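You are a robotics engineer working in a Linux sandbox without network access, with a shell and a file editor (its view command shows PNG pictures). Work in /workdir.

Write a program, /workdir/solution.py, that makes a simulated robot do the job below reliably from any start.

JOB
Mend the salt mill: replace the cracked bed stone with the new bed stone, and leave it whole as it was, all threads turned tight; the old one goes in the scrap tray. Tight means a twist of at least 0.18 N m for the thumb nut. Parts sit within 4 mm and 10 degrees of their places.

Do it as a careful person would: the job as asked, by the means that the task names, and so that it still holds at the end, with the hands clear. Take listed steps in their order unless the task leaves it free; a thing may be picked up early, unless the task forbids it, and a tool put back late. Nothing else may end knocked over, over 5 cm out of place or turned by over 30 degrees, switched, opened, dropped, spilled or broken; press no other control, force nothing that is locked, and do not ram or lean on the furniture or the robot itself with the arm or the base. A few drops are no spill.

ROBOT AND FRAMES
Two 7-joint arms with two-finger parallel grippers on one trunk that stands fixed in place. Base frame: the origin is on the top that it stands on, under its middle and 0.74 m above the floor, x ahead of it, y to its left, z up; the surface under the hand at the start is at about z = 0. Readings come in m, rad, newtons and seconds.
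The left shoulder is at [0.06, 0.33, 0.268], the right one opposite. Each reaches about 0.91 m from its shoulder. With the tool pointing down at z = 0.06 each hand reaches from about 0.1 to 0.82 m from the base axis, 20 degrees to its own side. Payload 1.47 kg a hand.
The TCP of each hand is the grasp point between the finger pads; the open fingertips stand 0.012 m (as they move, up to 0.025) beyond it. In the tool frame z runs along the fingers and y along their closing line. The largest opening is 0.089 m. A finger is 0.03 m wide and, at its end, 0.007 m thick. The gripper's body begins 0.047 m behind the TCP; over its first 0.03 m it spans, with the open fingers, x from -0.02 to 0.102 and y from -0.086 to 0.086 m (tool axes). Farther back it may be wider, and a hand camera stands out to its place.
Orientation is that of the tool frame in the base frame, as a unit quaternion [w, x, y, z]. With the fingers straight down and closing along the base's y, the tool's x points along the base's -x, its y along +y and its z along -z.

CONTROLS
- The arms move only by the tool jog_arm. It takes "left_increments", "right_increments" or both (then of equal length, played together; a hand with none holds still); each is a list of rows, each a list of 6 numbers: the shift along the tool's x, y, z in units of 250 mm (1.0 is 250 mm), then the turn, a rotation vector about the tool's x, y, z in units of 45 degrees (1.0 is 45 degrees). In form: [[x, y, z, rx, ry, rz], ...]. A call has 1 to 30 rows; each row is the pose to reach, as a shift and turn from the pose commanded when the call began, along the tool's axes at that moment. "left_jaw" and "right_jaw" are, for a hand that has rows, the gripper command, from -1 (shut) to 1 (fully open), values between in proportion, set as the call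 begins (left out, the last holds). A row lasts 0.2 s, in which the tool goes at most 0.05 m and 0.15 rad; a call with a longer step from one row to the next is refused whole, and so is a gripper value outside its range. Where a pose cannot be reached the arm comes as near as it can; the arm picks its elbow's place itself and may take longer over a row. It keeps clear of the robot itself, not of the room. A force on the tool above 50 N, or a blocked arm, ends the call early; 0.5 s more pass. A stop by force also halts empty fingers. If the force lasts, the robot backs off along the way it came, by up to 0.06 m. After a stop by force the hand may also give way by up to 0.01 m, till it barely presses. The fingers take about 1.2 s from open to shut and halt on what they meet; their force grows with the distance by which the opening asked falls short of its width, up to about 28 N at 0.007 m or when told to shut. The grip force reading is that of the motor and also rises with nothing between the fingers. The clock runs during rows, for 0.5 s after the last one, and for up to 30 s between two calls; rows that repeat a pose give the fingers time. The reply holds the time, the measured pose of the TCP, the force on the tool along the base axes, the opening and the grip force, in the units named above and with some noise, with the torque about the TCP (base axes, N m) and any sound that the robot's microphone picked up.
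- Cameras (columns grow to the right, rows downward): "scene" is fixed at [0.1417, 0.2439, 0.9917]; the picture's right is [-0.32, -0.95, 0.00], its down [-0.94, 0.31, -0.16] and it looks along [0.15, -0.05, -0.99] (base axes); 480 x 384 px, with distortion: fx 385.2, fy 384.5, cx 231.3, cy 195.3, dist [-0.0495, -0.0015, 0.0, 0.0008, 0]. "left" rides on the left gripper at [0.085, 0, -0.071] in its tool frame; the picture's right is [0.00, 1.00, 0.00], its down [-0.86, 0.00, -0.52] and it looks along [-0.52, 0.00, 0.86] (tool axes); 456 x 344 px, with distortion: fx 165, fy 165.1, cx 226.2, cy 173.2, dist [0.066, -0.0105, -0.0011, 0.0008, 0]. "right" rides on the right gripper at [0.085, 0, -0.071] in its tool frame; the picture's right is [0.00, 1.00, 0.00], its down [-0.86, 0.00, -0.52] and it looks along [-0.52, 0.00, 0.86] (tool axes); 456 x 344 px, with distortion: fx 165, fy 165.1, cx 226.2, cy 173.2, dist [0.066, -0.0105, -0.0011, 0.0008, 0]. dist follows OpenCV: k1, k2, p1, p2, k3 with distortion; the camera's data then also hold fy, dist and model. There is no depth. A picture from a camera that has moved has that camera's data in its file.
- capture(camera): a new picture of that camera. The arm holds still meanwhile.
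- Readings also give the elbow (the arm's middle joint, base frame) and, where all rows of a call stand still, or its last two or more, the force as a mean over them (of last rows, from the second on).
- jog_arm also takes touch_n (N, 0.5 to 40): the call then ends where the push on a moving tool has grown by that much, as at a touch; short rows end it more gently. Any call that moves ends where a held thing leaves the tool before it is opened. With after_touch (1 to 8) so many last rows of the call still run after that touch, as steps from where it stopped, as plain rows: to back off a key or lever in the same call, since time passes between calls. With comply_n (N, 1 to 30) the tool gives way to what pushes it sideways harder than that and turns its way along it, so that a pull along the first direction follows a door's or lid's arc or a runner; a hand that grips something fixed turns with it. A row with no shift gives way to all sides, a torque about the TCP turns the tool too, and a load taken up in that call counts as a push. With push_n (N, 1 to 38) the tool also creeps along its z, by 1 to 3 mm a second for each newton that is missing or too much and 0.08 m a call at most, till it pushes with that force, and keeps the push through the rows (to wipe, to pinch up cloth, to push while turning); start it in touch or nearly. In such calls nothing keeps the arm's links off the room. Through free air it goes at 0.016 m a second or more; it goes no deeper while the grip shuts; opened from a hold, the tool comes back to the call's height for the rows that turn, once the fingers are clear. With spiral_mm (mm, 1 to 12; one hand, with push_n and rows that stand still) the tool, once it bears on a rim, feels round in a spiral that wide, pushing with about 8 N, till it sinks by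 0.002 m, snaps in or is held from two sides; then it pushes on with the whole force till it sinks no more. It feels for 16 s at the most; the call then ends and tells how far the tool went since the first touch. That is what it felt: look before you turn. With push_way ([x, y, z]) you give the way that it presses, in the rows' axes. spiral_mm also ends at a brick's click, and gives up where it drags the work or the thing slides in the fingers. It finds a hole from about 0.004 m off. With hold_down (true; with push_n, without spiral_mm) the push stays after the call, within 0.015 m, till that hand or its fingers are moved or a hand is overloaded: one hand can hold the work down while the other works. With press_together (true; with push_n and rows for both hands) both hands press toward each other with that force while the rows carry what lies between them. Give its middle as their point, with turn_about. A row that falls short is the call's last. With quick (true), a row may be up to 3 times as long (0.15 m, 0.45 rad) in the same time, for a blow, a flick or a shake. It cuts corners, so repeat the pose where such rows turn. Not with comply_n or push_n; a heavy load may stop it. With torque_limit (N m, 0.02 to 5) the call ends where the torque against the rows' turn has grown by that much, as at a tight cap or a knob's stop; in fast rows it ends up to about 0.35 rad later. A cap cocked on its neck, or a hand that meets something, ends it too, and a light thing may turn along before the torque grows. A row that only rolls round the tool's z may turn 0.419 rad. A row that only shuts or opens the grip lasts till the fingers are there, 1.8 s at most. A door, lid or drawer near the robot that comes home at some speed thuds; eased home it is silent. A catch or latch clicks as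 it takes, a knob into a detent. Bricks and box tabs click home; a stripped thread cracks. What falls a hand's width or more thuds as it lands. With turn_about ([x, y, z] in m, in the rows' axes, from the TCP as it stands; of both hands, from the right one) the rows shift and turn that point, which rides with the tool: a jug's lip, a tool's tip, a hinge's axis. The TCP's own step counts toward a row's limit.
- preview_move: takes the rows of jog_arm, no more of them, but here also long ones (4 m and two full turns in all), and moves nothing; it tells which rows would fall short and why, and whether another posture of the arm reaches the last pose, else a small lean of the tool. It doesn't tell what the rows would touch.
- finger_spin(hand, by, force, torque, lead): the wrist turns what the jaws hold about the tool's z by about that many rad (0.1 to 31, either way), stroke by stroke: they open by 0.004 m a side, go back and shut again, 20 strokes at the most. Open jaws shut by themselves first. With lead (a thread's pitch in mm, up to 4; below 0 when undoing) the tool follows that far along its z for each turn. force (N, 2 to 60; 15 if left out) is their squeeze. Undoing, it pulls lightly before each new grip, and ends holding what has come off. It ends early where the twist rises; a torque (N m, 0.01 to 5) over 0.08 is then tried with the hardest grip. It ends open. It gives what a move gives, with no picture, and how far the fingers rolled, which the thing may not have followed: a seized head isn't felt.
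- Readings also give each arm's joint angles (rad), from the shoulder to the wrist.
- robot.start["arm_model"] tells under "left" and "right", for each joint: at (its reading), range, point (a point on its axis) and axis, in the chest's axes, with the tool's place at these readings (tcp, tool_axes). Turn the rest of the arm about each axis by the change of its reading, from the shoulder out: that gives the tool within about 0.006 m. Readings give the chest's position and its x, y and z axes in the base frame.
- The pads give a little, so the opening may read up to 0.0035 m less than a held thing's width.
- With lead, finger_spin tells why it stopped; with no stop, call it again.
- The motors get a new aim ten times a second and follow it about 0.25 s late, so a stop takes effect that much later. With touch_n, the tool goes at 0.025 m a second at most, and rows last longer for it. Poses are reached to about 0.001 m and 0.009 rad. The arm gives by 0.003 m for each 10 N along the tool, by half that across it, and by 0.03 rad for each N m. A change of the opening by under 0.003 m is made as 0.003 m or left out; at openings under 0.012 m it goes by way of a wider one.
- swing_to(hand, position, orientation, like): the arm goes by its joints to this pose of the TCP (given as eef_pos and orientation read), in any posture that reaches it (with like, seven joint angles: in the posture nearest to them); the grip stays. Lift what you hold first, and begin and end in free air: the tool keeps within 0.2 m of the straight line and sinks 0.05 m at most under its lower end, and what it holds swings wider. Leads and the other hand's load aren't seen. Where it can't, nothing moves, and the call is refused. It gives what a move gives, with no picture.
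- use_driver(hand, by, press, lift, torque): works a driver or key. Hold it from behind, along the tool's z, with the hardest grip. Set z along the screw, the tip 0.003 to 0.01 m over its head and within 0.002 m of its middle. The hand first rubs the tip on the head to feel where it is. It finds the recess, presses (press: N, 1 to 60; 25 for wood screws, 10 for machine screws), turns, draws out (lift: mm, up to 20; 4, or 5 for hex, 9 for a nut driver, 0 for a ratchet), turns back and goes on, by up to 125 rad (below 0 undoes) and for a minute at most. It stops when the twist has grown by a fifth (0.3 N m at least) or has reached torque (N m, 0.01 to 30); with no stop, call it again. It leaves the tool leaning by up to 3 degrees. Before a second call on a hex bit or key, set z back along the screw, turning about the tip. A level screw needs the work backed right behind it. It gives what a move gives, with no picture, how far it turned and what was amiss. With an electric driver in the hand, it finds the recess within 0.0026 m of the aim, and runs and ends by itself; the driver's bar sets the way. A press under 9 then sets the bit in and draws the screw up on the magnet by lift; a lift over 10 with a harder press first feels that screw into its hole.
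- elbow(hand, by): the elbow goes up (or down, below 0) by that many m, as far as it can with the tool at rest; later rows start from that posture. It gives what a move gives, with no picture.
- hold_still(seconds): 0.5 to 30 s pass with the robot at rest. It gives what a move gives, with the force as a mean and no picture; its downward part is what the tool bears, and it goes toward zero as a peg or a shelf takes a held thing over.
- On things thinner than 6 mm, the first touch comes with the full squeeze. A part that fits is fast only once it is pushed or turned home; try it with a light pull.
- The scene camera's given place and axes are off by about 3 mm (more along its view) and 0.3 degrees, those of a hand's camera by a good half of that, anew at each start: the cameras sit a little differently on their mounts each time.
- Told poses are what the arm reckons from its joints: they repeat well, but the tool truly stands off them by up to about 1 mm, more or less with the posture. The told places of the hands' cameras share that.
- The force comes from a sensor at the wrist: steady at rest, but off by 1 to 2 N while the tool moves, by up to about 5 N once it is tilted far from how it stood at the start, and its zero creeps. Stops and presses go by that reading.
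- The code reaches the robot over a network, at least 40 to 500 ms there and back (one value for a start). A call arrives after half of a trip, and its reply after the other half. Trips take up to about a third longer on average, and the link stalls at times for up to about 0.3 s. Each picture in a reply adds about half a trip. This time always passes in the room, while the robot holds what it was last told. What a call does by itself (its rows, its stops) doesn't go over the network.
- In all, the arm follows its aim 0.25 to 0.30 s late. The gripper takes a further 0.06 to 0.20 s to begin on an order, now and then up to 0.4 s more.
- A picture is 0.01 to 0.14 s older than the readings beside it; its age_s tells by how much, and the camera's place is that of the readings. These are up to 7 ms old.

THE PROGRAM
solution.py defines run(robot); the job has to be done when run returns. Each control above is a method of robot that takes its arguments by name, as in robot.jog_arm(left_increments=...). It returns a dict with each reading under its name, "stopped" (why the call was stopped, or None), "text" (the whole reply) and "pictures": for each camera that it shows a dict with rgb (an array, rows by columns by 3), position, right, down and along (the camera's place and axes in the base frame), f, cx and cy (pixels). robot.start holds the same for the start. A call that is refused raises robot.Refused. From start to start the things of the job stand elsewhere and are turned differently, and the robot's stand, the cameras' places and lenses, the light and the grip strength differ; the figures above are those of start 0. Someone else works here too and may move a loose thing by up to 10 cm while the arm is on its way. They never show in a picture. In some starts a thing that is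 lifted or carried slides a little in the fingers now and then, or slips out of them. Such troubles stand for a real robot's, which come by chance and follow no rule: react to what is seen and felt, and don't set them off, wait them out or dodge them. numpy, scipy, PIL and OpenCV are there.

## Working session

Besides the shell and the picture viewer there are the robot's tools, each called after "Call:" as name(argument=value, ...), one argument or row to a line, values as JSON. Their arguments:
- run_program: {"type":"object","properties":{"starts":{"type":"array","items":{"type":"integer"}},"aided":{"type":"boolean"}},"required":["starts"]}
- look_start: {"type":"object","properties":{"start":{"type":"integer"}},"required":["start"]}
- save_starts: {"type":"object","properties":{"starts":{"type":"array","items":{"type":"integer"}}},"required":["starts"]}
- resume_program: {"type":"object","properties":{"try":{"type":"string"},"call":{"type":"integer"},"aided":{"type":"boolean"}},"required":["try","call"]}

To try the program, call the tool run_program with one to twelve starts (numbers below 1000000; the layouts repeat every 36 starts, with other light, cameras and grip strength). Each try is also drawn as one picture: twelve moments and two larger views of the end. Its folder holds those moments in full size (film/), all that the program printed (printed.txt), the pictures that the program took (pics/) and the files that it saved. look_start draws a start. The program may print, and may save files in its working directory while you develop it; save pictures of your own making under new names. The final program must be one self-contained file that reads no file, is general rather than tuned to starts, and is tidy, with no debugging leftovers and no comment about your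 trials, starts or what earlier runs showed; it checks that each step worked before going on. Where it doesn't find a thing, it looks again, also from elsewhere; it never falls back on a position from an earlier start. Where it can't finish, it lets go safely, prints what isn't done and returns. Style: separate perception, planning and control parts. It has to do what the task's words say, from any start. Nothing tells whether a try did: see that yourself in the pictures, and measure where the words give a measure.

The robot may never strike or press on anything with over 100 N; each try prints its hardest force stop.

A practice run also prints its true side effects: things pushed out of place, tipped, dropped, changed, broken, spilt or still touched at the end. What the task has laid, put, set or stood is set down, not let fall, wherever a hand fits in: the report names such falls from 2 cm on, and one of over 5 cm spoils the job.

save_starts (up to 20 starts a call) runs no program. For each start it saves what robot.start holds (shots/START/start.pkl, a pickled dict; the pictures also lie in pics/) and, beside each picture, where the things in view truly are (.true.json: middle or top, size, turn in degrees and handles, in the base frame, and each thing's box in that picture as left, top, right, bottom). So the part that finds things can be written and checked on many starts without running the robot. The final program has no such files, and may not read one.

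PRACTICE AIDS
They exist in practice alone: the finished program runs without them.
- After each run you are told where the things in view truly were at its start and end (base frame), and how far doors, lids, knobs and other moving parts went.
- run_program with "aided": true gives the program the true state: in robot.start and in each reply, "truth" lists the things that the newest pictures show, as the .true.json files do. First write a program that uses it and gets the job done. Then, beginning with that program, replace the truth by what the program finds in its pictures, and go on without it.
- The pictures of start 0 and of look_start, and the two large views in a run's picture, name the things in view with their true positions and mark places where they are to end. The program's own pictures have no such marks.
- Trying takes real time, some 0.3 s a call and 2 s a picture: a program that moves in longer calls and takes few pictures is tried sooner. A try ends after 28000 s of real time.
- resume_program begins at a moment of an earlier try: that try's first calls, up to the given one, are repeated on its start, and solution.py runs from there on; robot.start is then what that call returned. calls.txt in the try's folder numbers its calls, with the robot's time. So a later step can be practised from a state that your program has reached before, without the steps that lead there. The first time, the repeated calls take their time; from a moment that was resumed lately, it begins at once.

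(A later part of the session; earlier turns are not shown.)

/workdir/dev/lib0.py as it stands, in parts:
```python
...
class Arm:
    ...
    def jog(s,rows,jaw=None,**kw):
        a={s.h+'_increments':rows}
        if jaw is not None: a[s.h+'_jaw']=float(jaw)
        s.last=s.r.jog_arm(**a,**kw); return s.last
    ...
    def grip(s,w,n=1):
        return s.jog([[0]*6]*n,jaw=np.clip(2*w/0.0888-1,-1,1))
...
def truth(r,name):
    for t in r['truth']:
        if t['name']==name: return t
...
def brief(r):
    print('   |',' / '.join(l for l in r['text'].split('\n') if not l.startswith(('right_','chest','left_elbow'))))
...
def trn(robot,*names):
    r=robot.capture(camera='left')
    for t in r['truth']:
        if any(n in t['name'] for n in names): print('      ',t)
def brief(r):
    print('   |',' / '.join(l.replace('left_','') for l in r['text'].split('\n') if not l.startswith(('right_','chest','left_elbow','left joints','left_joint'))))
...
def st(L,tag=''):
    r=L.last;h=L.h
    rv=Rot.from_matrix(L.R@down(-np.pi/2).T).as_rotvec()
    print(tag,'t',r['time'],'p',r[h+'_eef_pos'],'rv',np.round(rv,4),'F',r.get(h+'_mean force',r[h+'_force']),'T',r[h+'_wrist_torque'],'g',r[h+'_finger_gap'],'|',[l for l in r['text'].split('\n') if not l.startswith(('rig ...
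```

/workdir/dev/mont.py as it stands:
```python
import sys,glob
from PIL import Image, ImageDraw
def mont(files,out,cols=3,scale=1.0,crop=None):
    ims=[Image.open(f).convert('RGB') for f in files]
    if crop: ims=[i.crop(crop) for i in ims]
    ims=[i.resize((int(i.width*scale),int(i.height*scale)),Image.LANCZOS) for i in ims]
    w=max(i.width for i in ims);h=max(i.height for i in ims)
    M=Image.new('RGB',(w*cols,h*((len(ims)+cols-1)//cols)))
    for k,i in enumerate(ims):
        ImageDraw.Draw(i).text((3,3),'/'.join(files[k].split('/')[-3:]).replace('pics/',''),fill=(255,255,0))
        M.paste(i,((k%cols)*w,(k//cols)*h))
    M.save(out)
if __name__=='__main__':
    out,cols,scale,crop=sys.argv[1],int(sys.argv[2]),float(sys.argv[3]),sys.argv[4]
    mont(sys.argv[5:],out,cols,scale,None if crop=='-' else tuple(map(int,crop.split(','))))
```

View /workdir/dev/m0.png

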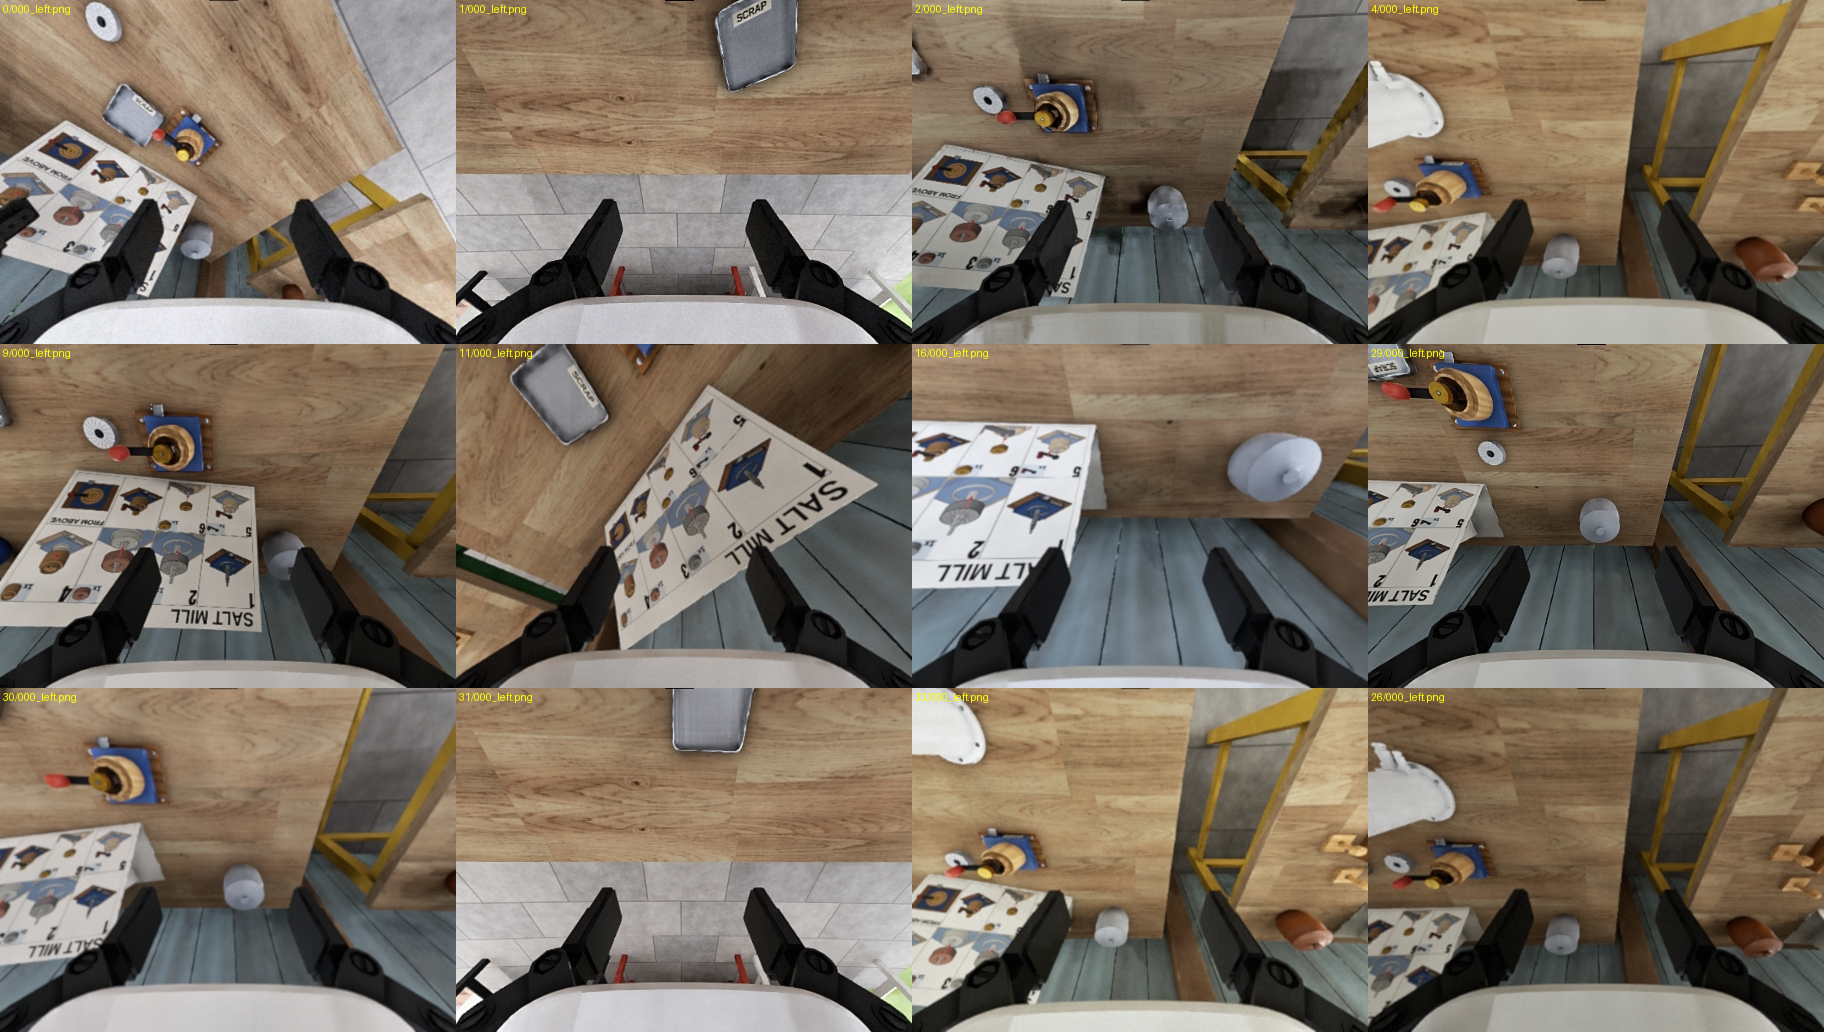

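```bash
cd /workdir; python3 dev/mont.py dev/m0.png 4 1.0 - runs/003_start33/pics/0{02,07,16,27}_left.png runs/010_start33/pics/0{59,65,75,89}_left.png runs/011_start33/pics/{096,106,116,122}_left.png runs/012_start33/pics/{133,142,149,154}_left.png; python3 dev/mont.py dev/m1.png 4 1.0 - runs/013_start33/pics/{158,163,170,174,180,184,188,190}_left.png runs/015_start33/pics/{192,217,239,244}_left.png runs/016_start33/pics/{245,254,274,281}_left.png
```

```text
(no output)
```

View /workdir/dev/m0.png

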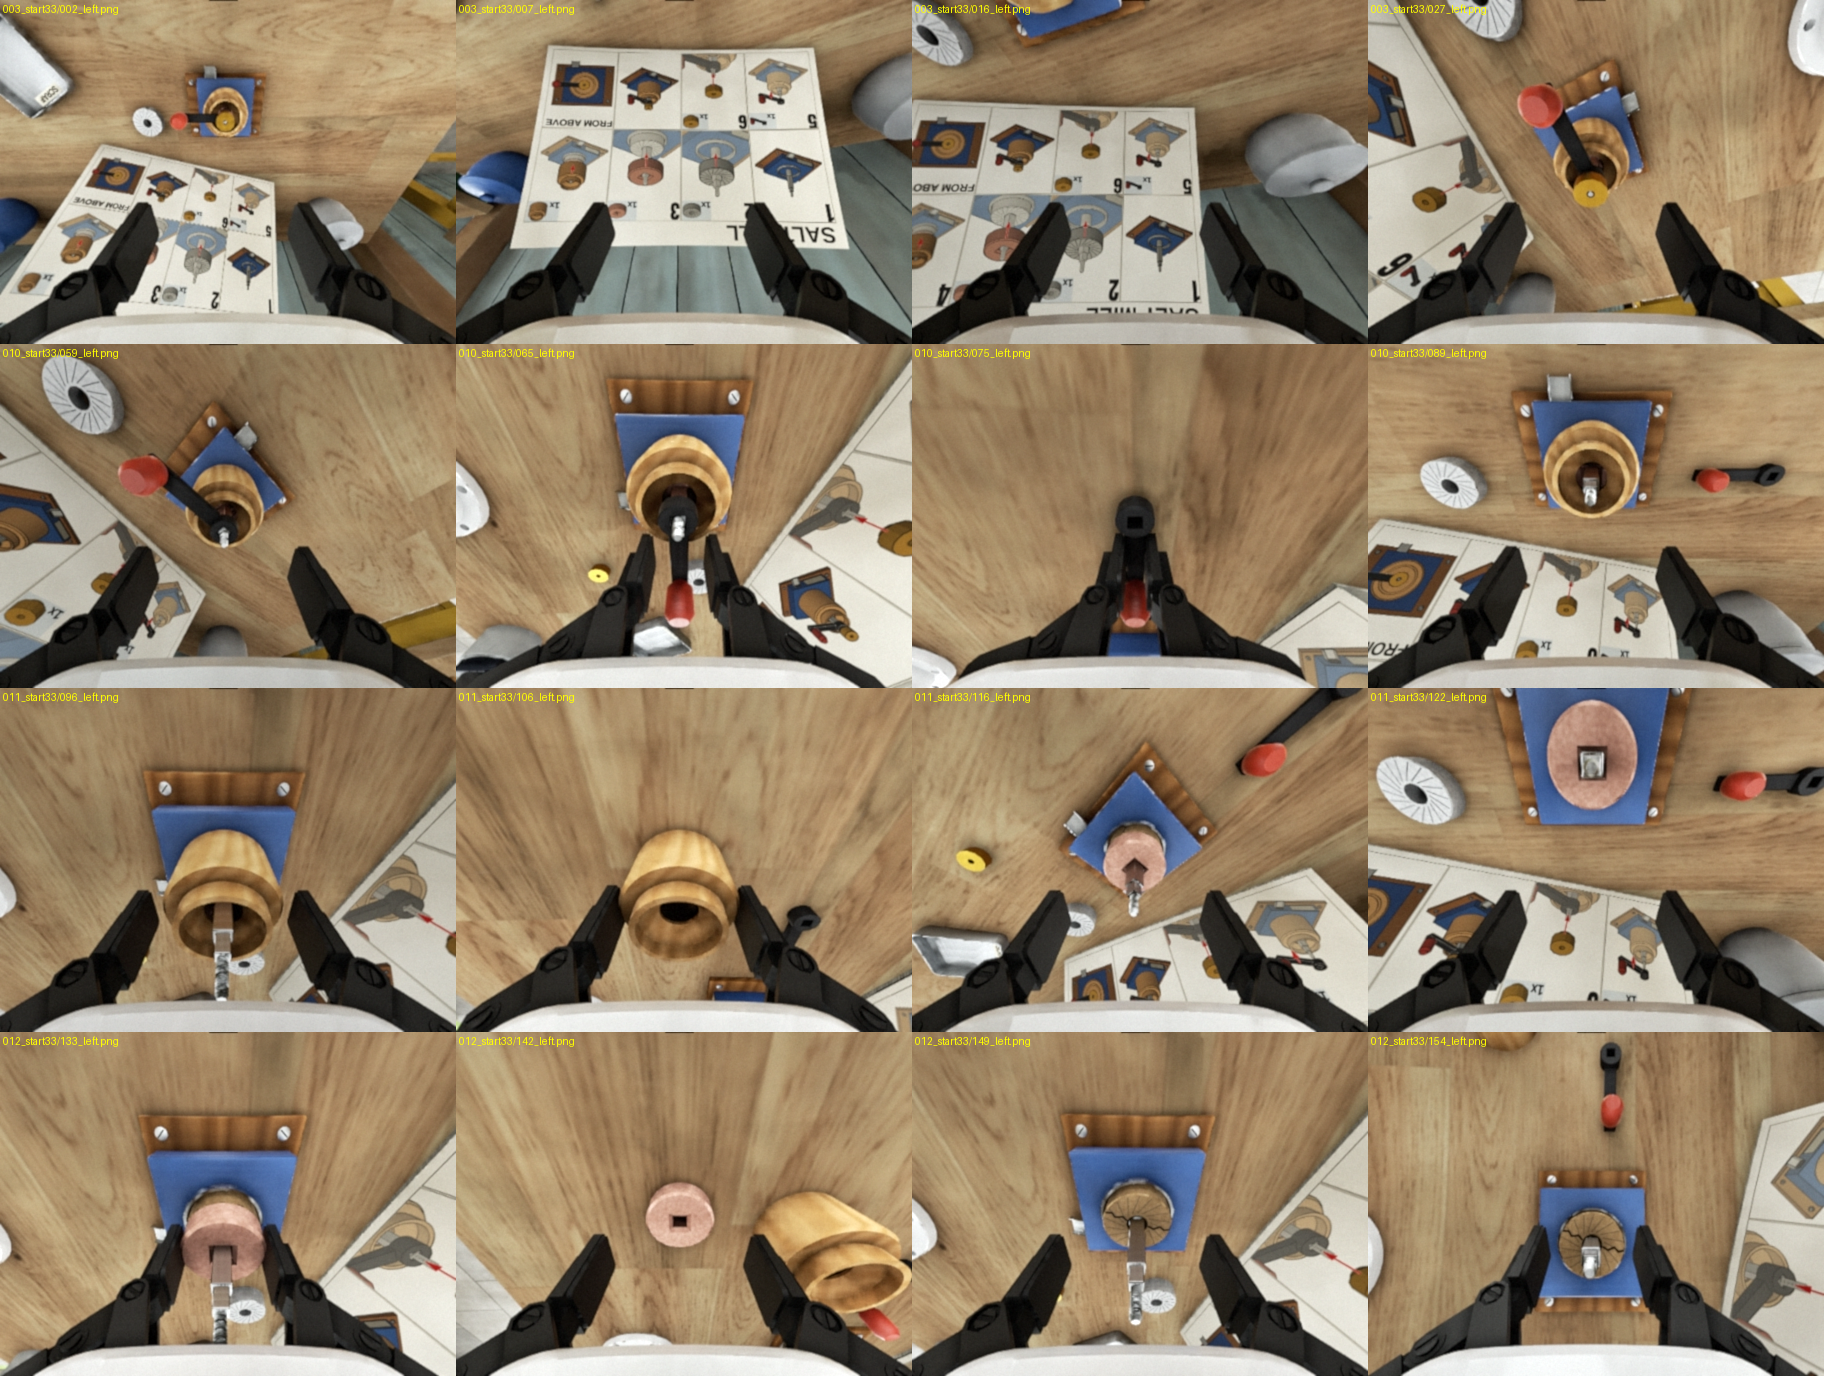

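View /workdir/dev/m1.png

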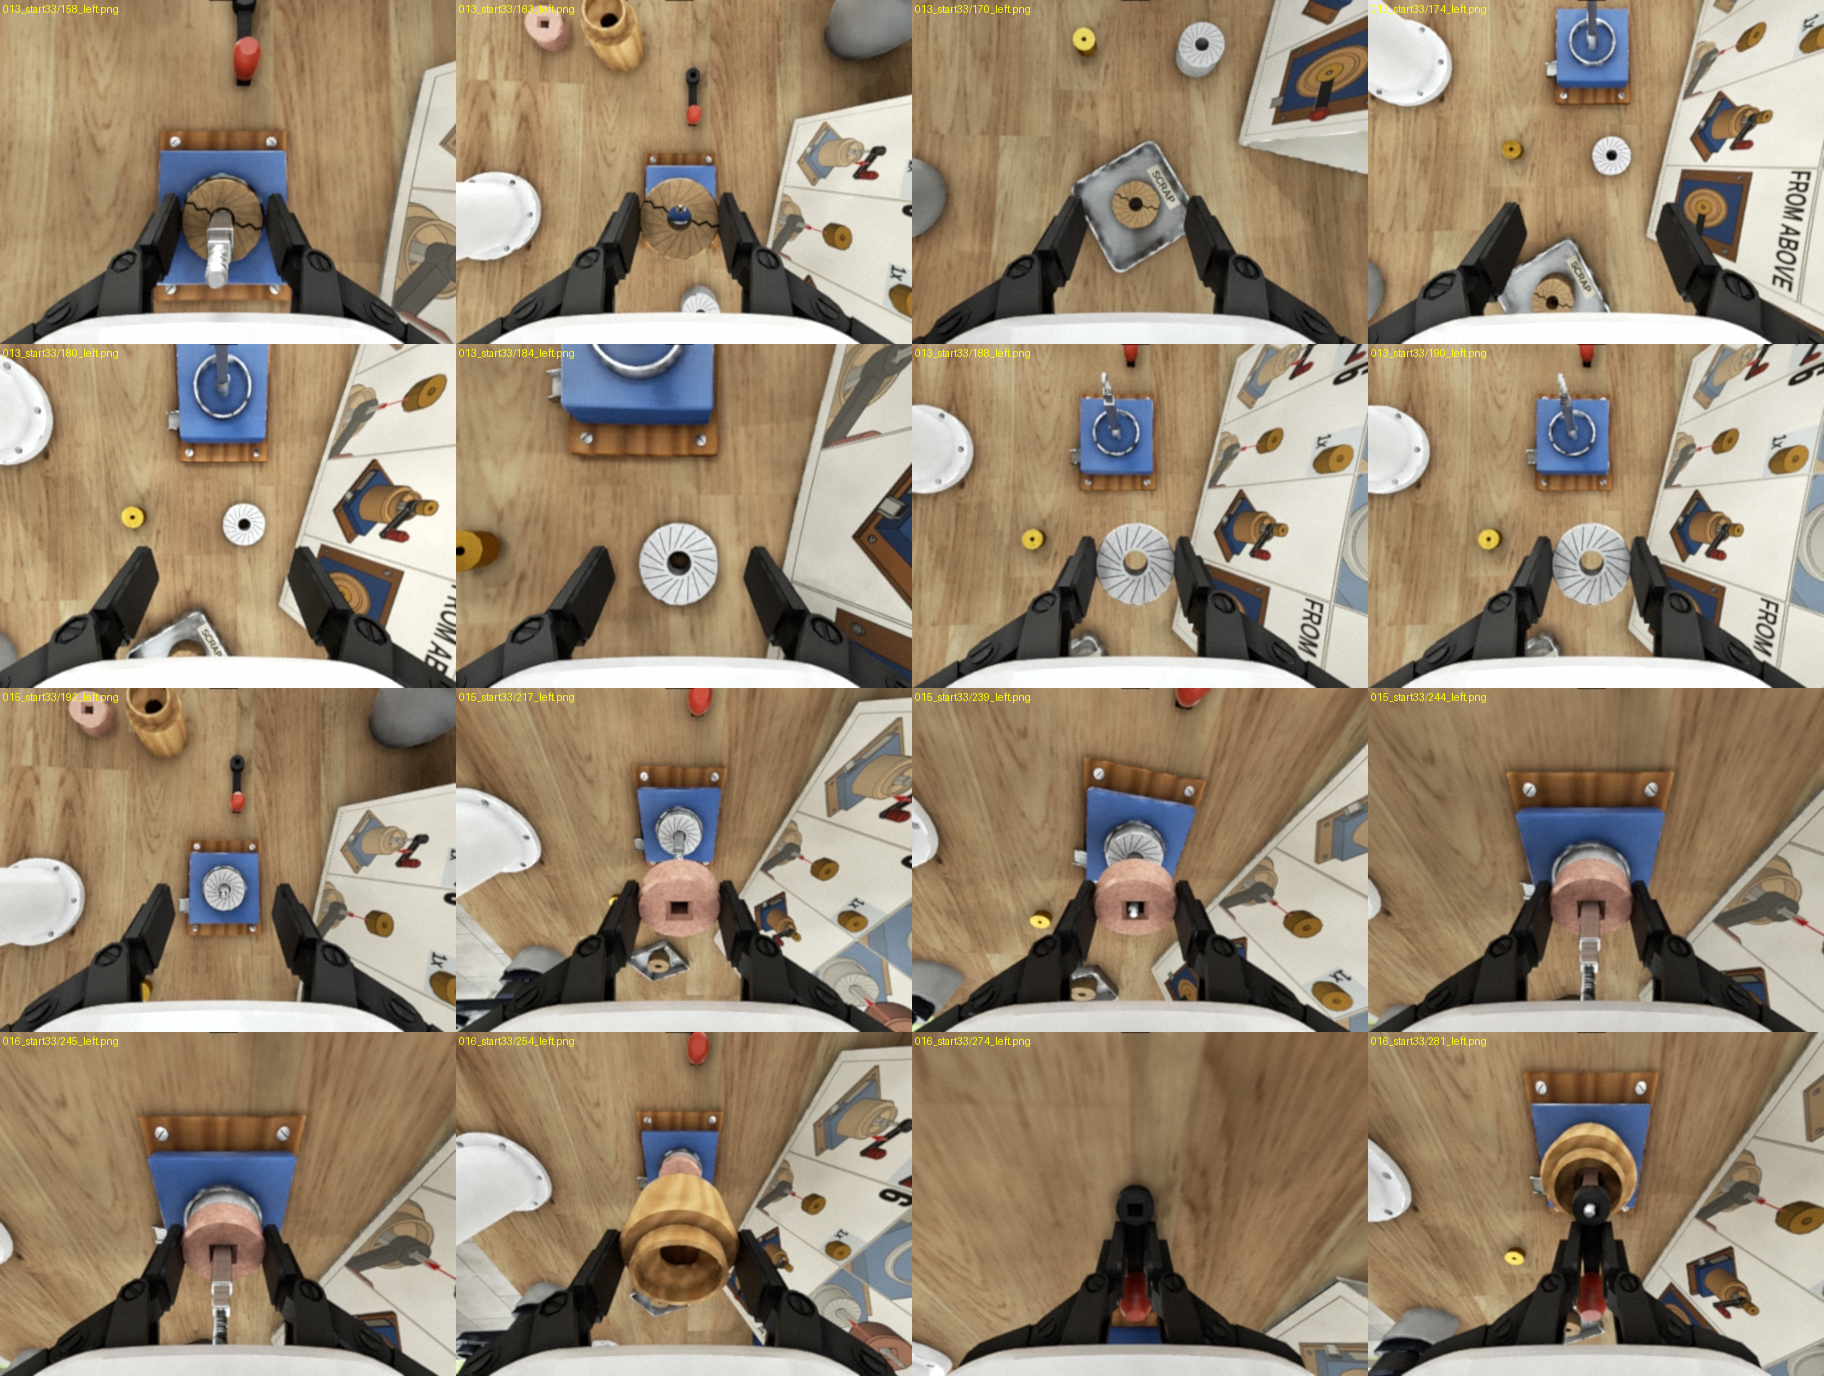

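```bash
cd /workdir; tail -22 runs/017_start33/calls.txt | cut -c1-200; tail -12 runs/017_start33/printed.txt | cut -c1-400
cat > dev/e3.py <<'EOF'
K="left joints allow a turn about the tool's z of"
def roll(L,ang,dz=0,step=0.41,hold=0,jaw=None,**kw):
    n=int(np.ceil(abs(ang)/step))
    rows=[[0,0,dz*k/n/0.25,0,0,ang*k/n/(np.pi/4)] for k in range(1,n+1)]
    L.jog(rows+[rows[-1]]*hold,jaw,**kw)
    st(L,f'roll {ang:.2f}')
def run(robot):
    L=Arm(robot,'left')
    st(L,'start'); print(L.last['left_joint angles'],L.last.get(K))
    L.grip(0.0,2); st(L,'shut')
    for k in range(14):
        roll(L,0.05,hold=2)
        if k%3==2: trn(robot,'nut')
        if abs(L.last['left_wrist_torque'][2])>0.4: break
    trn(robot,'nut')
    L.grip(0.035); st(L,'open'); trn(robot,'nut')
    roll(L,-1.0)
    L.grip(0.0,2); st(L,'shut')
    roll(L,0.6,step=0.04,hold=0,torque_limit=0.3); brief(L.last); trn(robot,'nut')
    L.last=robot.hold_still(seconds=0.5); st(L,'hold')
    L.grip(0.035); st(L,'open'); L.grip(0.0,2); st(L,'shut')
    for k in range(8):
        roll(L,-0.05,hold=2)
    trn(robot,'nut')
    L.last=robot.finger_spin(hand='left',by=3.0,force=20,torque=0.3,lead=1); brief(L.last); trn(robot,'nut')
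    L.last=robot.finger_spin(hand='left',by=3.0,force=20,torque=0.6,lead=1); brief(L.last); trn(robot,'nut')
    L.last=robot.finger_spin(hand='left',by=3.0,force=20,torque=1.2,lead=1); brief(L.last); trn(robot,'nut')
EOF
cat dev/lib0.py dev/e3.py > solution.py
```

```text
299 680.5 s jog_arm
300 680.6 s capture
301 681.9 s jog_arm
302 685.4 s jog_arm
303 686.7 s jog_arm
304 691.4 s jog_arm
305 691.5 s capture
306 692.7 s jog_arm
307 696.3 s jog_arm
308 698.1 s jog_arm
309 702.8 s jog_arm
310 703.0 s capture
311 704.9 s jog_arm
312 708.4 s jog_arm
313 710.4 s jog_arm
314 713.9 s jog_arm
315 714.1 s capture
316 715.3 s jog_arm
317 718.8 s jog_arm
318 720.9 s jog_arm
319 726.3 s jog_arm
320 726.5 s capture
roll -5.40 t 708.4 p [0.3403, 0.3498, 0.1284] rv [-0.0149 -0.      1.1352] F [-0.8, 0.7, 0.2] T [-0.07, -0.1, 0.0] g 0.0353 | []
          [-0.143, -0.529, 0.07, 2.836, 0.063, 0.829, 2.581] [6.283, -1.222]
gripped t 710.4 p [0.3402, 0.3498, 0.128] rv [-0.0119 -0.003   1.1352] F [-1.04, 0.39, 0.39] T [0.0, -0.13, 0.01] g 0.0279 | []
roll 5.40 t 713.9 p [0.3403, 0.3505, 0.1268] rv [-0.0034 -0.      2.0142] F [-2.6, 4.4, 1.2] T [0.02, -0.22, 0.04] g 0.0279 | []
          [0.888, -0.871, -0.981, 2.779, -0.791, 1.1, -2.149] [1.222, -6.283]
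       {'name': 'thumb nut', 'centre': [0.34, 0.35, 0.109], 'size': [0.028, 0.028, 0.016], 'yaw': -122.0, 'tilt': 0, 'foot_top_z': [0.101, 0.117]}
roll -5.40 t 718.8 p [0.3403, 0.3498, 0.1271] rv [-0.009  -0.      1.1371] F [-0.9, 0.2, 0.7] T [-0.01, -0.13, -0.01] g 0.0349 | []
          [-0.124, -0.524, 0.052, 2.836, 0.047, 0.826, 2.595] [6.283, -1.222]
gripped t 720.9 p [0.3404, 0.3499, 0.1272] rv [-0.0105 -0.0015  1.1332] F [-0.8, 0.44, 0.92] T [-0.01, -0.13, 0.0] g 0.0275 | []
roll 5.40 t 726.3 p [0.3403, 0.3505, 0.126] rv [-5.1000e-03 -1.7000e-03  2.0205e+00] F [-0.8, 0.6, 1.0] T [-0.03, -0.11, -0.01] g 0.0275 | ['stopped in row 14 (left hand): the torque grew by the amount asked; the commanded pose is now the measured one']
          [0.88, -0.86, -0.976, 2.782, -0.785, 1.087, -2.147] [1.222, -6.283]
       {'name': 'thumb nut', 'centre': [0.34, 0.35, 0.108], 'size': [0.028, 0.028, 0.016], 'yaw': -72.0, 'tilt': 0, 'foot_top_z': [0.1, 0.116]}
```

Call:
resume_program(
  try="017_start33",
  call=320,
  aided=true,
)

```text
start 33: the program ran to its end; ended at 842 s after 44 calls; force stops 0; side effects: none; picture: runs/018_start33/film.png
truly, at the start (base frame, m): new bed stone middle [0.368, 0.191, 0.01], turned 87.0 degrees; runner stone middle [0.34, 0.35, 0.056], turned -90.0 degrees; wooden hopper middle [0.34, 0.35, 0.057], turned -90.0 degrees; mill crank middle [0.34, 0.315, 0.106], turned -90.0 degrees; thumb nut middle [0.34, 0.35, 0.108], turned -90.0 degrees; scrap top [0.287, -0.007, 0.004], turned -60.0 degrees; scrap tray middle [0.287, -0.007, 0.01], turned -60.0 degrees; leaflet middle [0.565, 0.251, 0.133], turned -104.0 degrees
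truly, at the end (base frame, m): runner stone middle [0.341, 0.35, 0.056], turned -90.0 degrees; wooden hopper middle [0.339, 0.35, 0.057], turned -90.0 degrees; mill crank middle [0.34, 0.315, 0.105], turned -90.0 degrees; thumb nut middle [0.34, 0.35, 0.107], turned 131.0 degrees; cracked bed stone middle [0.287, -0.006, 0.014], turned -90.0 degrees; scrap top [0.287, -0.007, 0.004], turned -60.0 degrees; leaflet middle [0.565, 0.251, 0.133], turned -104.0 degrees; scrap tray middle [0.287, -0.007, 0.01], turned -60.0 degrees; salt crock middle [0.62, 0.62, 0.059], turned -90.0 degrees
  1.7791e+00] F [-1.01, 0.52, 1.24] T [-0.08, -0.17, -0.1] g 0.0275 | []
roll -0.05 t 762.9 p [0.3398, 0.3502, 0.1256] rv [-4.9000e-03 -1.6000e-03  1.8255e+00] F [-1.02, 0.04, 1.22] T [0.0, -0.15, -0.09] g 0.0275 | []
roll -0.05 t 764.2 p [0.3398, 0.3502, 0.1256] rv [-4.9000e-03 -1.6000e-03  1.8738e+00] F [-1.06, 0.83, 1.0] T [-0.03, -0.12, -0.08] g 0.0275 | []
roll -0.05 t 765.5 p [0.3398, 0.3502, 0.1256] rv [-5.0000e-03 -1.7000e-03  1.9248e+00] F [-0.71, 0.99, 0.85] T [-0.03, -0.1, -0.1] g 0.0275 | []
roll -0.05 t 766.9 p [0.3397, 0.3502, 0.1256] rv [-0.0067 -0.0033  1.9715] F [-0.51, 0.51, 0.64] T [-0.09, -0.09, -0.09] g 0.0275 | []
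roll -0.05 t 768.2 p [0.3397, 0.3502, 0.1256] rv [-0.0068 -0.0034  2.0248] F [-0.81, 0.53, 1.09] T [-0.09, -0.13, -0.09] g 0.0275 | []
roll -0.05 t 769.5 p [0.3397, 0.3502, 0.1256] rv [-0.0068 -0.0034  2.0763] F [-1.05, 1.02, 1.2] T [-0.07, -0.14, -0.1] g 0.0275 | []
roll -0.05 t 770.8 p [0.3397, 0.3502, 0.1256] rv [-0.0069 -0.0034  2.1219] F [-0.94, 0.96, 0.87] T [-0.05, -0.13, -0.09] g 0.0275 | []
       {'name': 'thumb nut', 'centre': [0.34, 0.35, 0.108], 'size': [0.028, 0.028, 0.016], 'yaw': -124.0, 'tilt': 0, 'foot_top_z': [0.1, 0.116]}
   | time: 798.7 / eef_pos: [0.3397, 0.35, 0.125] / orientation: [-0.002, -0.519, 0.855, -0.001] / force: [-0.9, 0.3, 1.1] / mean force: [-1.01, 0.53, 0.94] / wrist_torque: [-0.04, -0.13, 0.0] / finger_gap: 0.042 / grip_force: 0.0 / fingers rolled: 2.478 / strokes: 3 / stopped: the twist at the wrist rose to the torque asked for
       {'name': 'thumb nut', 'centre': [0.34, 0.35, 0.107], 'size': [0.028, 0.028, 0.016], 'yaw': 137.0, 'tilt': 0, 'foot_top_z': [0.099, 0.115]}
   | time: 817.9 / eef_pos: [0.3401, 0.3503, 0.1241] / orientation: [-0.003, -0.097, 0.995, 0.001] / force: [-0.7, 0.8, 0.9] / mean force: [-0.8, 0.58, 0.9] / wrist_torque: [-0.13, -0.1, 0.0] / finger_gap: 0.0407 / grip_force: 0.0 / fingers rolled: 3.002 / strokes: 2
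       {'name': 'thumb nut', 'centre': [0.34, 0.35, 0.107], 'size': [0.028, 0.028, 0.016], 'yaw': 131.0, 'tilt': 0, 'foot_top_z': [0.099, 0.115]}
   | time: 841.3 / eef_pos: [0.3404, 0.3503, 0.1241] / orientation: [-0.001, -0.175, 0.985, 0.003] / force: [-0.8, 0.8, 1.0] / mean force: [-0.86, 0.68, 1.01] / wrist_torque: [-0.12, -0.11, 0.0] / finger_gap: 0.0412 / grip_force: 0.1 / fingers rolled: 3.002 / strokes: 3
       {'name': 'thumb nut', 'centre': [0.34, 0.35, 0.107], 'size': [0.028, 0.028, 0.016], 'yaw': 131.0, 'tilt': 0, 'foot_top_z': [0.099, 0.115]}
```

```bash
cd /workdir; cat runs/018_start33/printed.txt | cut -c1-330 | head -50
```

```text
start t 726.5 p [0.3404, 0.3506, 0.1261] rv [-5.1000e-03 -1.7000e-03  2.0224e+00] F [-0.8, 0.6, 1.2] T [-0.02, -0.11, -0.02] g 0.0275 | ['taken']
[0.88, -0.86, -0.976, 2.782, -0.785, 1.087, -2.145] None
shut t 727.7 p [0.3404, 0.3506, 0.1261] rv [-5.1000e-03 -1.7000e-03  2.0248e+00] F [-0.58, 0.26, 0.97] T [-0.02, -0.11, -0.01] g 0.0275 | []
roll 0.05 t 729.0 p [0.3404, 0.3506, 0.1261] rv [-5.0000e-03 -1.7000e-03  1.9836e+00] F [-0.65, 0.3, 0.74] T [-0.01, -0.1, 0.07] g 0.0275 | []
roll 0.05 t 730.3 p [0.3404, 0.3506, 0.1261] rv [-5.0000e-03 -1.7000e-03  1.9307e+00] F [-0.84, 0.37, 0.69] T [-0.07, -0.12, 0.08] g 0.0275 | []
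roll 0.05 t 731.6 p [0.3404, 0.3505, 0.1261] rv [-0.0066 -0.      1.8761] F [-0.65, 0.0, 1.0] T [-0.11, -0.11, 0.09] g 0.0275 | []
       {'name': 'thumb nut', 'centre': [0.34, 0.35, 0.108], 'size': [0.028, 0.028, 0.016], 'yaw': -80.0, 'tilt': 0, 'foot_top_z': [0.1, 0.116]}
roll 0.05 t 733.2 p [0.3404, 0.3505, 0.1261] rv [-4.9000e-03  1.6000e-03  1.8317e+00] F [-0.75, 0.17, 0.56] T [-0.1, -0.13, 0.08] g 0.0275 | []
roll 0.05 t 734.5 p [0.3404, 0.3505, 0.126] rv [-4.9000e-03  1.6000e-03  1.7811e+00] F [-1.0, 0.6, 0.81] T [-0.08, -0.16, 0.07] g 0.0275 | []
roll 0.05 t 735.8 p [0.3404, 0.3505, 0.126] rv [-4.8000e-03  1.6000e-03  1.7309e+00] F [-1.14, 0.74, 1.05] T [-0.09, -0.13, 0.09] g 0.0275 | []
       {'name': 'thumb nut', 'centre': [0.34, 0.35, 0.108], 'size': [0.028, 0.028, 0.016], 'yaw': -89.0, 'tilt': 0, 'foot_top_z': [0.1, 0.116]}
roll 0.05 t 737.4 p [0.3404, 0.3504, 0.126] rv [-4.8000e-03  1.6000e-03  1.6849e+00] F [-1.04, 0.27, 1.0] T [-0.06, -0.13, 0.1] g 0.0275 | []
roll 0.05 t 738.8 p [0.3405, 0.3504, 0.126] rv [-4.7000e-03  1.6000e-03  1.6308e+00] F [-1.0, -0.09, 0.96] T [-0.06, -0.12, 0.09] g 0.0275 | []
roll 0.05 t 740.1 p [0.3405, 0.3504, 0.126] rv [-0.0047  0.0016  1.5828] F [-1.08, 0.06, 1.03] T [-0.08, -0.19, 0.09] g 0.0275 | []
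       {'name': 'thumb nut', 'centre': [0.34, 0.35, 0.108], 'size': [0.028, 0.028, 0.016], 'yaw': -97.0, 'tilt': 0, 'foot_top_z': [0.1, 0.116]}
roll 0.05 t 741.7 p [0.3405, 0.3503, 0.126] rv [-0.0047  0.0016  1.5348] F [-1.02, 0.71, 1.05] T [-0.1, -0.16, 0.08] g 0.0275 | []
roll 0.05 t 743.0 p [0.3405, 0.3503, 0.126] rv [-0.0047  0.0016  1.4808] F [-1.06, 0.53, 1.09] T [-0.04, -0.11, 0.1] g 0.0275 | []
roll 0.05 t 744.4 p [0.3405, 0.3503, 0.126] rv [-0.0046  0.0015  1.4347] F [-0.76, 0.0, 0.79] T [-0.11, -0.09, 0.09] g 0.0275 | []
       {'name': 'thumb nut', 'centre': [0.34, 0.35, 0.108], 'size': [0.028, 0.028, 0.016], 'yaw': -106.0, 'tilt': 0, 'foot_top_z': [0.1, 0.116]}
roll 0.05 t 745.9 p [0.3405, 0.3502, 0.126] rv [-0.0046  0.0015  1.3866] F [-1.06, 0.47, 1.02] T [-0.1, -0.15, 0.09] g 0.0275 | []
roll 0.05 t 747.2 p [0.3405, 0.3502, 0.126] rv [-0.0046  0.0015  1.3303] F [-0.99, 0.39, 0.73] T [-0.03, -0.13, 0.12] g 0.0275 | []
       {'name': 'thumb nut', 'centre': [0.34, 0.35, 0.108], 'size': [0.028, 0.028, 0.016], 'yaw': -112.0, 'tilt': 0, 'foot_top_z': [0.1, 0.116]}
open t 749.2 p [0.3405, 0.3502, 0.1259] rv [-0.0046  0.0015  1.3303] F [-0.85, 0.35, 0.69] T [-0.05, -0.13, 0.0] g 0.0344 | []
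       {'name': 'thumb nut', 'centre': [0.34, 0.35, 0.108], 'size': [0.028, 0.028, 0.016], 'yaw': -112.0, 'tilt': 0, 'foot_top_z': [0.1, 0.116]}
roll -1.00 t 750.8 p [0.34, 0.3505, 0.1258] rv [-0.0108  0.0036  2.3333] F [-0.7, 0.1, 0.6] T [-0.03, -0.09, 0.01] g 0.0344 | []
shut t 752.3 p [0.3397, 0.3503, 0.1257] rv [-0.0108  0.0036  2.3314] F [-0.64, 0.83, 0.99] T [-0.06, -0.06, 0.03] g 0.0275 | []
roll 0.60 t 756.0 p [0.3398, 0.3502, 0.1256] rv [-0.0064 -0.      1.7329] F [-0.6, 0.3, 1.1] T [0.05, -0.06, 0.11] g 0.0275 | []
   | time: 756.0 / eef_pos: [0.3398, 0.3502, 0.1256] / orientation: [0.002, -0.081, 0.997, -0.002] / force: [-0.6, 0.3, 1.1] / wrist_torque: [0.05, -0.06, 0.11] / finger_gap: 0.0275 / grip_force: 28.2
       {'name': 'thumb nut', 'centre': [0.34, 0.35, 0.107], 'size': [0.028, 0.028, 0.016], 'yaw': -146.0, 'tilt': 0, 'foot_top_z': [0.099, 0.115]}
hold t 757.5 p [0.3398, 0.3502, 0.1256] rv [-0.0064 -0.      1.7329] F [-0.82, 0.5, 1.01] T [-0.04, -0.08, 0.07] g 0.0275 | []
open t 758.8 p [0.3398, 0.3502, 0.1255] rv [-0.0064 -0.      1.7329] F [-0.68, 0.51, 0.94] T [-0.05, -0.08, -0.01] g 0.0349 | []
shut t 760.3 p [0.3398, 0.3502, 0.1256] rv [-0.0064 -0.      1.7329] F [-0.7, 0.51, 1.06] T [-0.05, -0.1, 0.01] g 0.0275 | []
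roll -0.05 t 761.6 p [0.3398, 0.3502, 0.1256] rv [-4.9000e-03 -1.6000e-03  1.7791e+00] F [-1.01, 0.52, 1.24] T [-0.08, -0.17, -0.1] g 0.0275 | []
roll -0.05 t 762.9 p [0.3398, 0.3502, 0.1256] rv [-4.9000e-03 -1.6000e-03  1.8255e+00] F [-1.02, 0.04, 1.22] T [0.0, -0.15, -0.09] g 0.0275 | []
roll -0.05 t 764.2 p [0.3398, 0.3502, 0.1256] rv [-4.9000e-03 -1.6000e-03  1.8738e+00] F [-1.06, 0.83, 1.0] T [-0.03, -0.12, -0.08] g 0.0275 | []
roll -0.05 t 765.5 p [0.3398, 0.3502, 0.1256] rv [-5.0000e-03 -1.7000e-03  1.9248e+00] F [-0.71, 0.99, 0.85] T [-0.03, -0.1, -0.1] g 0.0275 | []
roll -0.05 t 766.9 p [0.3397, 0.3502, 0.1256] rv [-0.0067 -0.0033  1.9715] F [-0.51, 0.51, 0.64] T [-0.09, -0.09, -0.09] g 0.0275 | []
roll -0.05 t 768.2 p [0.3397, 0.3502, 0.1256] rv [-0.0068 -0.0034  2.0248] F [-0.81, 0.53, 1.09] T [-0.09, -0.13, -0.09] g 0.0275 | []
roll -0.05 t 769.5 p [0.3397, 0.3502, 0.1256] rv [-0.0068 -0.0034  2.0763] F [-1.05, 1.02, 1.2] T [-0.07, -0.14, -0.1] g 0.0275 | []
roll -0.05 t 770.8 p [0.3397, 0.3502, 0.1256] rv [-0.0069 -0.0034  2.1219] F [-0.94, 0.96, 0.87] T [-0.05, -0.13, -0.09] g 0.0275 | []
       {'name': 'thumb nut', 'centre': [0.34, 0.35, 0.108], 'size': [0.028, 0.028, 0.016], 'yaw': -124.0, 'tilt': 0, 'foot_top_z': [0.1, 0.116]}
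   | time: 798.7 / eef_pos: [0.3397, 0.35, 0.125] / orientation: [-0.002, -0.519, 0.855, -0.001] / force: [-0.9, 0.3, 1.1] / mean force: [-1.01, 0.53, 0.94] / wrist_torque: [-0.04, -0.13, 0.0] / finger_gap: 0.042 / grip_force: 0.0 / fingers rolled: 2.478 / strokes: 3 / stopped: the twist at the wrist rose to the torque asked for
       {'name': 'thumb nut', 'centre': [0.34, 0.35, 0.107], 'size': [0.028, 0.028, 0.016], 'yaw': 137.0, 'tilt': 0, 'foot_top_z': [0.099, 0.115]}
   | time: 817.9 / eef_pos: [0.3401, 0.3503, 0.1241] / orientation: [-0.003, -0.097, 0.995, 0.001] / force: [-0.7, 0.8, 0.9] / mean force: [-0.8, 0.58, 0.9] / wrist_torque: [-0.13, -0.1, 0.0] / finger_gap: 0.0407 / grip_force: 0.0 / fingers rolled: 3.002 / strokes: 2
       {'name': 'thumb nut', 'centre': [0.34, 0.35, 0.107], 'size': [0.028, 0.028, 0.016], 'yaw': 131.0, 'tilt': 0, 'foot_top_z': [0.099, 0.115]}
   | time: 841.3 / eef_pos: [0.3404, 0.3503, 0.1241] / orientation: [-0.001, -0.175, 0.985, 0.003] / force: [-0.8, 0.8, 1.0] / mean force: [-0.86, 0.68, 1.01] / wrist_torque: [-0.12, -0.11, 0.0] / finger_gap: 0.0412 / grip_force: 0.1 / fingers rolled: 3.002 / strokes: 3
       {'name': 'thumb nut', 'centre': [0.34, 0.35, 0.107], 'size': [0.028, 0.028, 0.016], 'yaw': 131.0, 'tilt': 0, 'foot_top_z': [0.099, 0.115]}
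```

```bash
cd /workdir; tail -12 runs/018_start33/calls.txt
cat > dev/e3.py <<'EOF'
K="left joints allow a turn about the tool's z of"
def roll(L,ang,dz=0,step=0.41,hold=0,jaw=None,**kw):
    n=int(np.ceil(abs(ang)/step))
    rows=[[0,0,dz*k/n/0.25,0,0,ang*k/n/(np.pi/4)] for k in range(1,n+1)]
    L.jog(rows+[rows[-1]]*hold,jaw,**kw)
    r=L.last; print(f'roll {ang:.2f} t',r['time'],'q7',r['left_joint angles'][6],'Tz',r['left_wrist_torque'][2],'z',r['left_eef_pos'][2],'F',r['left_force'],'gap',r['left_finger_gap'],r['stopped'])
def nut(robot):
    t=truth(robot.capture(camera='left'),'thumb nut'); print('      nut',t['centre'],t['yaw'])
def run(robot):
    L=Arm(robot,'left')
    st(L,'start'); print(L.last['left_joint angles'],L.last.get(K))
    L.grip(0.0,2); st(L,'shut'); nut(robot)
    for k in range(8):
        roll(L,-0.04,hold=1)
    nut(robot)
    for k in range(5):
        roll(L,-0.2,step=0.1,hold=1)
    nut(robot)
    for k in range(5):
        roll(L,0.2,step=0.1,hold=1)
    nut(robot)
    for k in range(22):
        roll(L,0.04,hold=1)
        if k%6==5: nut(robot)
    nut(robot)
    for k in range(10):
        roll(L,-0.04,hold=1)
    nut(robot)
EOF
cat dev/lib0.py dev/e3.py > solution.py
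```

```text
353 765.5 s jog_arm
354 766.9 s jog_arm
355 768.2 s jog_arm
356 769.5 s jog_arm
357 770.8 s jog_arm
358 770.9 s capture
359 798.7 s finger_spin
360 798.9 s capture
361 817.9 s finger_spin
362 818.0 s capture
363 841.3 s finger_spin
364 841.5 s capture
```

Call:
resume_program(
  try="018_start33",
  call=360,
  aided=true,
)

```text
start 33: the program ran to its end; ended at 861 s after 60 calls; force stops 0; side effects: sm nut is still touched; picture: runs/019_start33/film.png
truly, at the start (base frame, m): new bed stone middle [0.368, 0.191, 0.01], turned 87.0 degrees; runner stone middle [0.34, 0.35, 0.056], turned -90.0 degrees; wooden hopper middle [0.34, 0.35, 0.057], turned -90.0 degrees; mill crank middle [0.34, 0.315, 0.106], turned -90.0 degrees; thumb nut middle [0.34, 0.35, 0.108], turned -90.0 degrees; scrap top [0.287, -0.007, 0.004], turned -60.0 degrees; scrap tray middle [0.287, -0.007, 0.01], turned -60.0 degrees; leaflet middle [0.565, 0.251, 0.133], turned -104.0 degrees
truly, at the end (base frame, m): runner stone middle [0.341, 0.35, 0.056], turned -90.0 degrees; wooden hopper middle [0.339, 0.35, 0.057], turned -90.0 degrees; mill crank middle [0.34, 0.315, 0.105], turned -89.0 degrees; thumb nut middle [0.34, 0.35, 0.107], turned 153.0 degrees; cracked bed stone middle [0.287, -0.006, 0.014], turned -90.0 degrees; scrap top [0.287, -0.007, 0.004], turned -60.0 degrees; leaflet middle [0.565, 0.251, 0.133], turned -104.0 degrees; scrap tray middle [0.287, -0.007, 0.01], turned -60.0 degrees; salt crock middle [0.62, 0.62, 0.059], turned -90.0 degrees
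 0.04 t 828.4 q7 -1.532 Tz 0.24 z 0.1253 F [-1.4, 1.0, 1.0] gap 0.0269 None
roll 0.04 t 829.6 q7 -1.566 Tz 0.23 z 0.1253 F [-1.2, 0.6, 1.0] gap 0.0269 None
roll 0.04 t 830.7 q7 -1.599 Tz 0.26 z 0.1252 F [-1.9, 0.8, 1.6] gap 0.0269 None
      nut [0.34, 0.35, 0.107] 143.0
roll 0.04 t 832.1 q7 -1.635 Tz 0.22 z 0.1252 F [-0.9, 0.2, 1.2] gap 0.0269 None
roll 0.04 t 833.2 q7 -1.667 Tz 0.22 z 0.1252 F [-1.4, 0.3, 1.2] gap 0.0269 None
roll 0.04 t 834.3 q7 -1.7 Tz 0.23 z 0.1252 F [-1.5, 0.8, 0.9] gap 0.0269 None
roll 0.04 t 835.4 q7 -1.737 Tz 0.23 z 0.1252 F [-0.7, 0.4, 1.1] gap 0.0269 None
roll 0.04 t 836.5 q7 -1.775 Tz 0.25 z 0.1252 F [-0.8, 0.3, 1.1] gap 0.0269 None
roll 0.04 t 837.6 q7 -1.808 Tz 0.38 z 0.1252 F [-0.8, 0.9, 1.2] gap 0.0273 None
      nut [0.34, 0.35, 0.107] 131.0
roll 0.04 t 839.0 q7 -1.84 Tz 0.48 z 0.1252 F [-1.4, 0.3, 1.4] gap 0.0273 None
roll 0.04 t 840.1 q7 -1.876 Tz 0.37 z 0.1251 F [-1.1, 0.9, 1.3] gap 0.0275 None
roll 0.04 t 841.2 q7 -1.913 Tz 0.32 z 0.1251 F [-0.4, 1.1, 0.8] gap 0.0275 None
roll 0.04 t 842.3 q7 -1.946 Tz 0.3 z 0.1251 F [-0.4, 0.6, 1.4] gap 0.0275 None
roll 0.04 t 843.5 q7 -1.981 Tz 0.26 z 0.1251 F [-0.2, 0.5, 1.2] gap 0.0279 None
roll 0.04 t 844.6 q7 -2.019 Tz 0.2 z 0.1251 F [-1.8, 0.8, 1.2] gap 0.0279 None
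      nut [0.34, 0.35, 0.107] 131.0
roll 0.04 t 845.9 q7 -2.056 Tz 0.21 z 0.1251 F [-1.0, 0.4, 1.3] gap 0.0279 None
roll 0.04 t 847.1 q7 -2.091 Tz 0.18 z 0.1251 F [-1.1, 0.3, 1.6] gap 0.0275 None
roll 0.04 t 848.2 q7 -2.129 Tz 0.13 z 0.125 F [-1.2, 0.1, 1.5] gap 0.0275 None
roll 0.04 t 849.3 q7 -2.162 Tz 0.08 z 0.125 F [-1.4, 0.5, 1.3] gap 0.0275 None
      nut [0.34, 0.35, 0.107] 131.0
roll -0.04 t 850.7 q7 -2.138 Tz -0.18 z 0.125 F [-1.1, 0.7, 1.1] gap 0.0275 None
roll -0.04 t 851.8 q7 -2.103 Tz -0.2 z 0.125 F [-1.0, 1.1, 1.5] gap 0.0275 None
roll -0.04 t 852.9 q7 -2.07 Tz -0.24 z 0.125 F [-1.0, 1.1, 1.1] gap 0.0275 None
roll -0.04 t 854.1 q7 -2.035 Tz -0.19 z 0.125 F [-0.8, 0.3, 0.8] gap 0.0275 None
roll -0.04 t 855.2 q7 -2.002 Tz -0.2 z 0.1251 F [-1.3, 0.7, 1.2] gap 0.0275 None
roll -0.04 t 856.3 q7 -1.967 Tz -0.21 z 0.1251 F [-1.4, 0.7, 1.3] gap 0.0275 None
roll -0.04 t 857.4 q7 -1.93 Tz -0.2 z 0.1251 F [-1.1, 1.0, 1.3] gap 0.0275 None
roll -0.04 t 858.5 q7 -1.901 Tz -0.21 z 0.1251 F [-1.2, 0.7, 1.4] gap 0.0275 None
roll -0.04 t 859.6 q7 -1.862 Tz -0.19 z 0.1251 F [-1.5, 0.3, 1.4] gap 0.0275 None
roll -0.04 t 860.7 q7 -1.831 Tz -0.23 z 0.1251 F [-0.8, 0.7, 1.2] gap 0.0275 None
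      nut [0.34, 0.35, 0.107] 153.0
```

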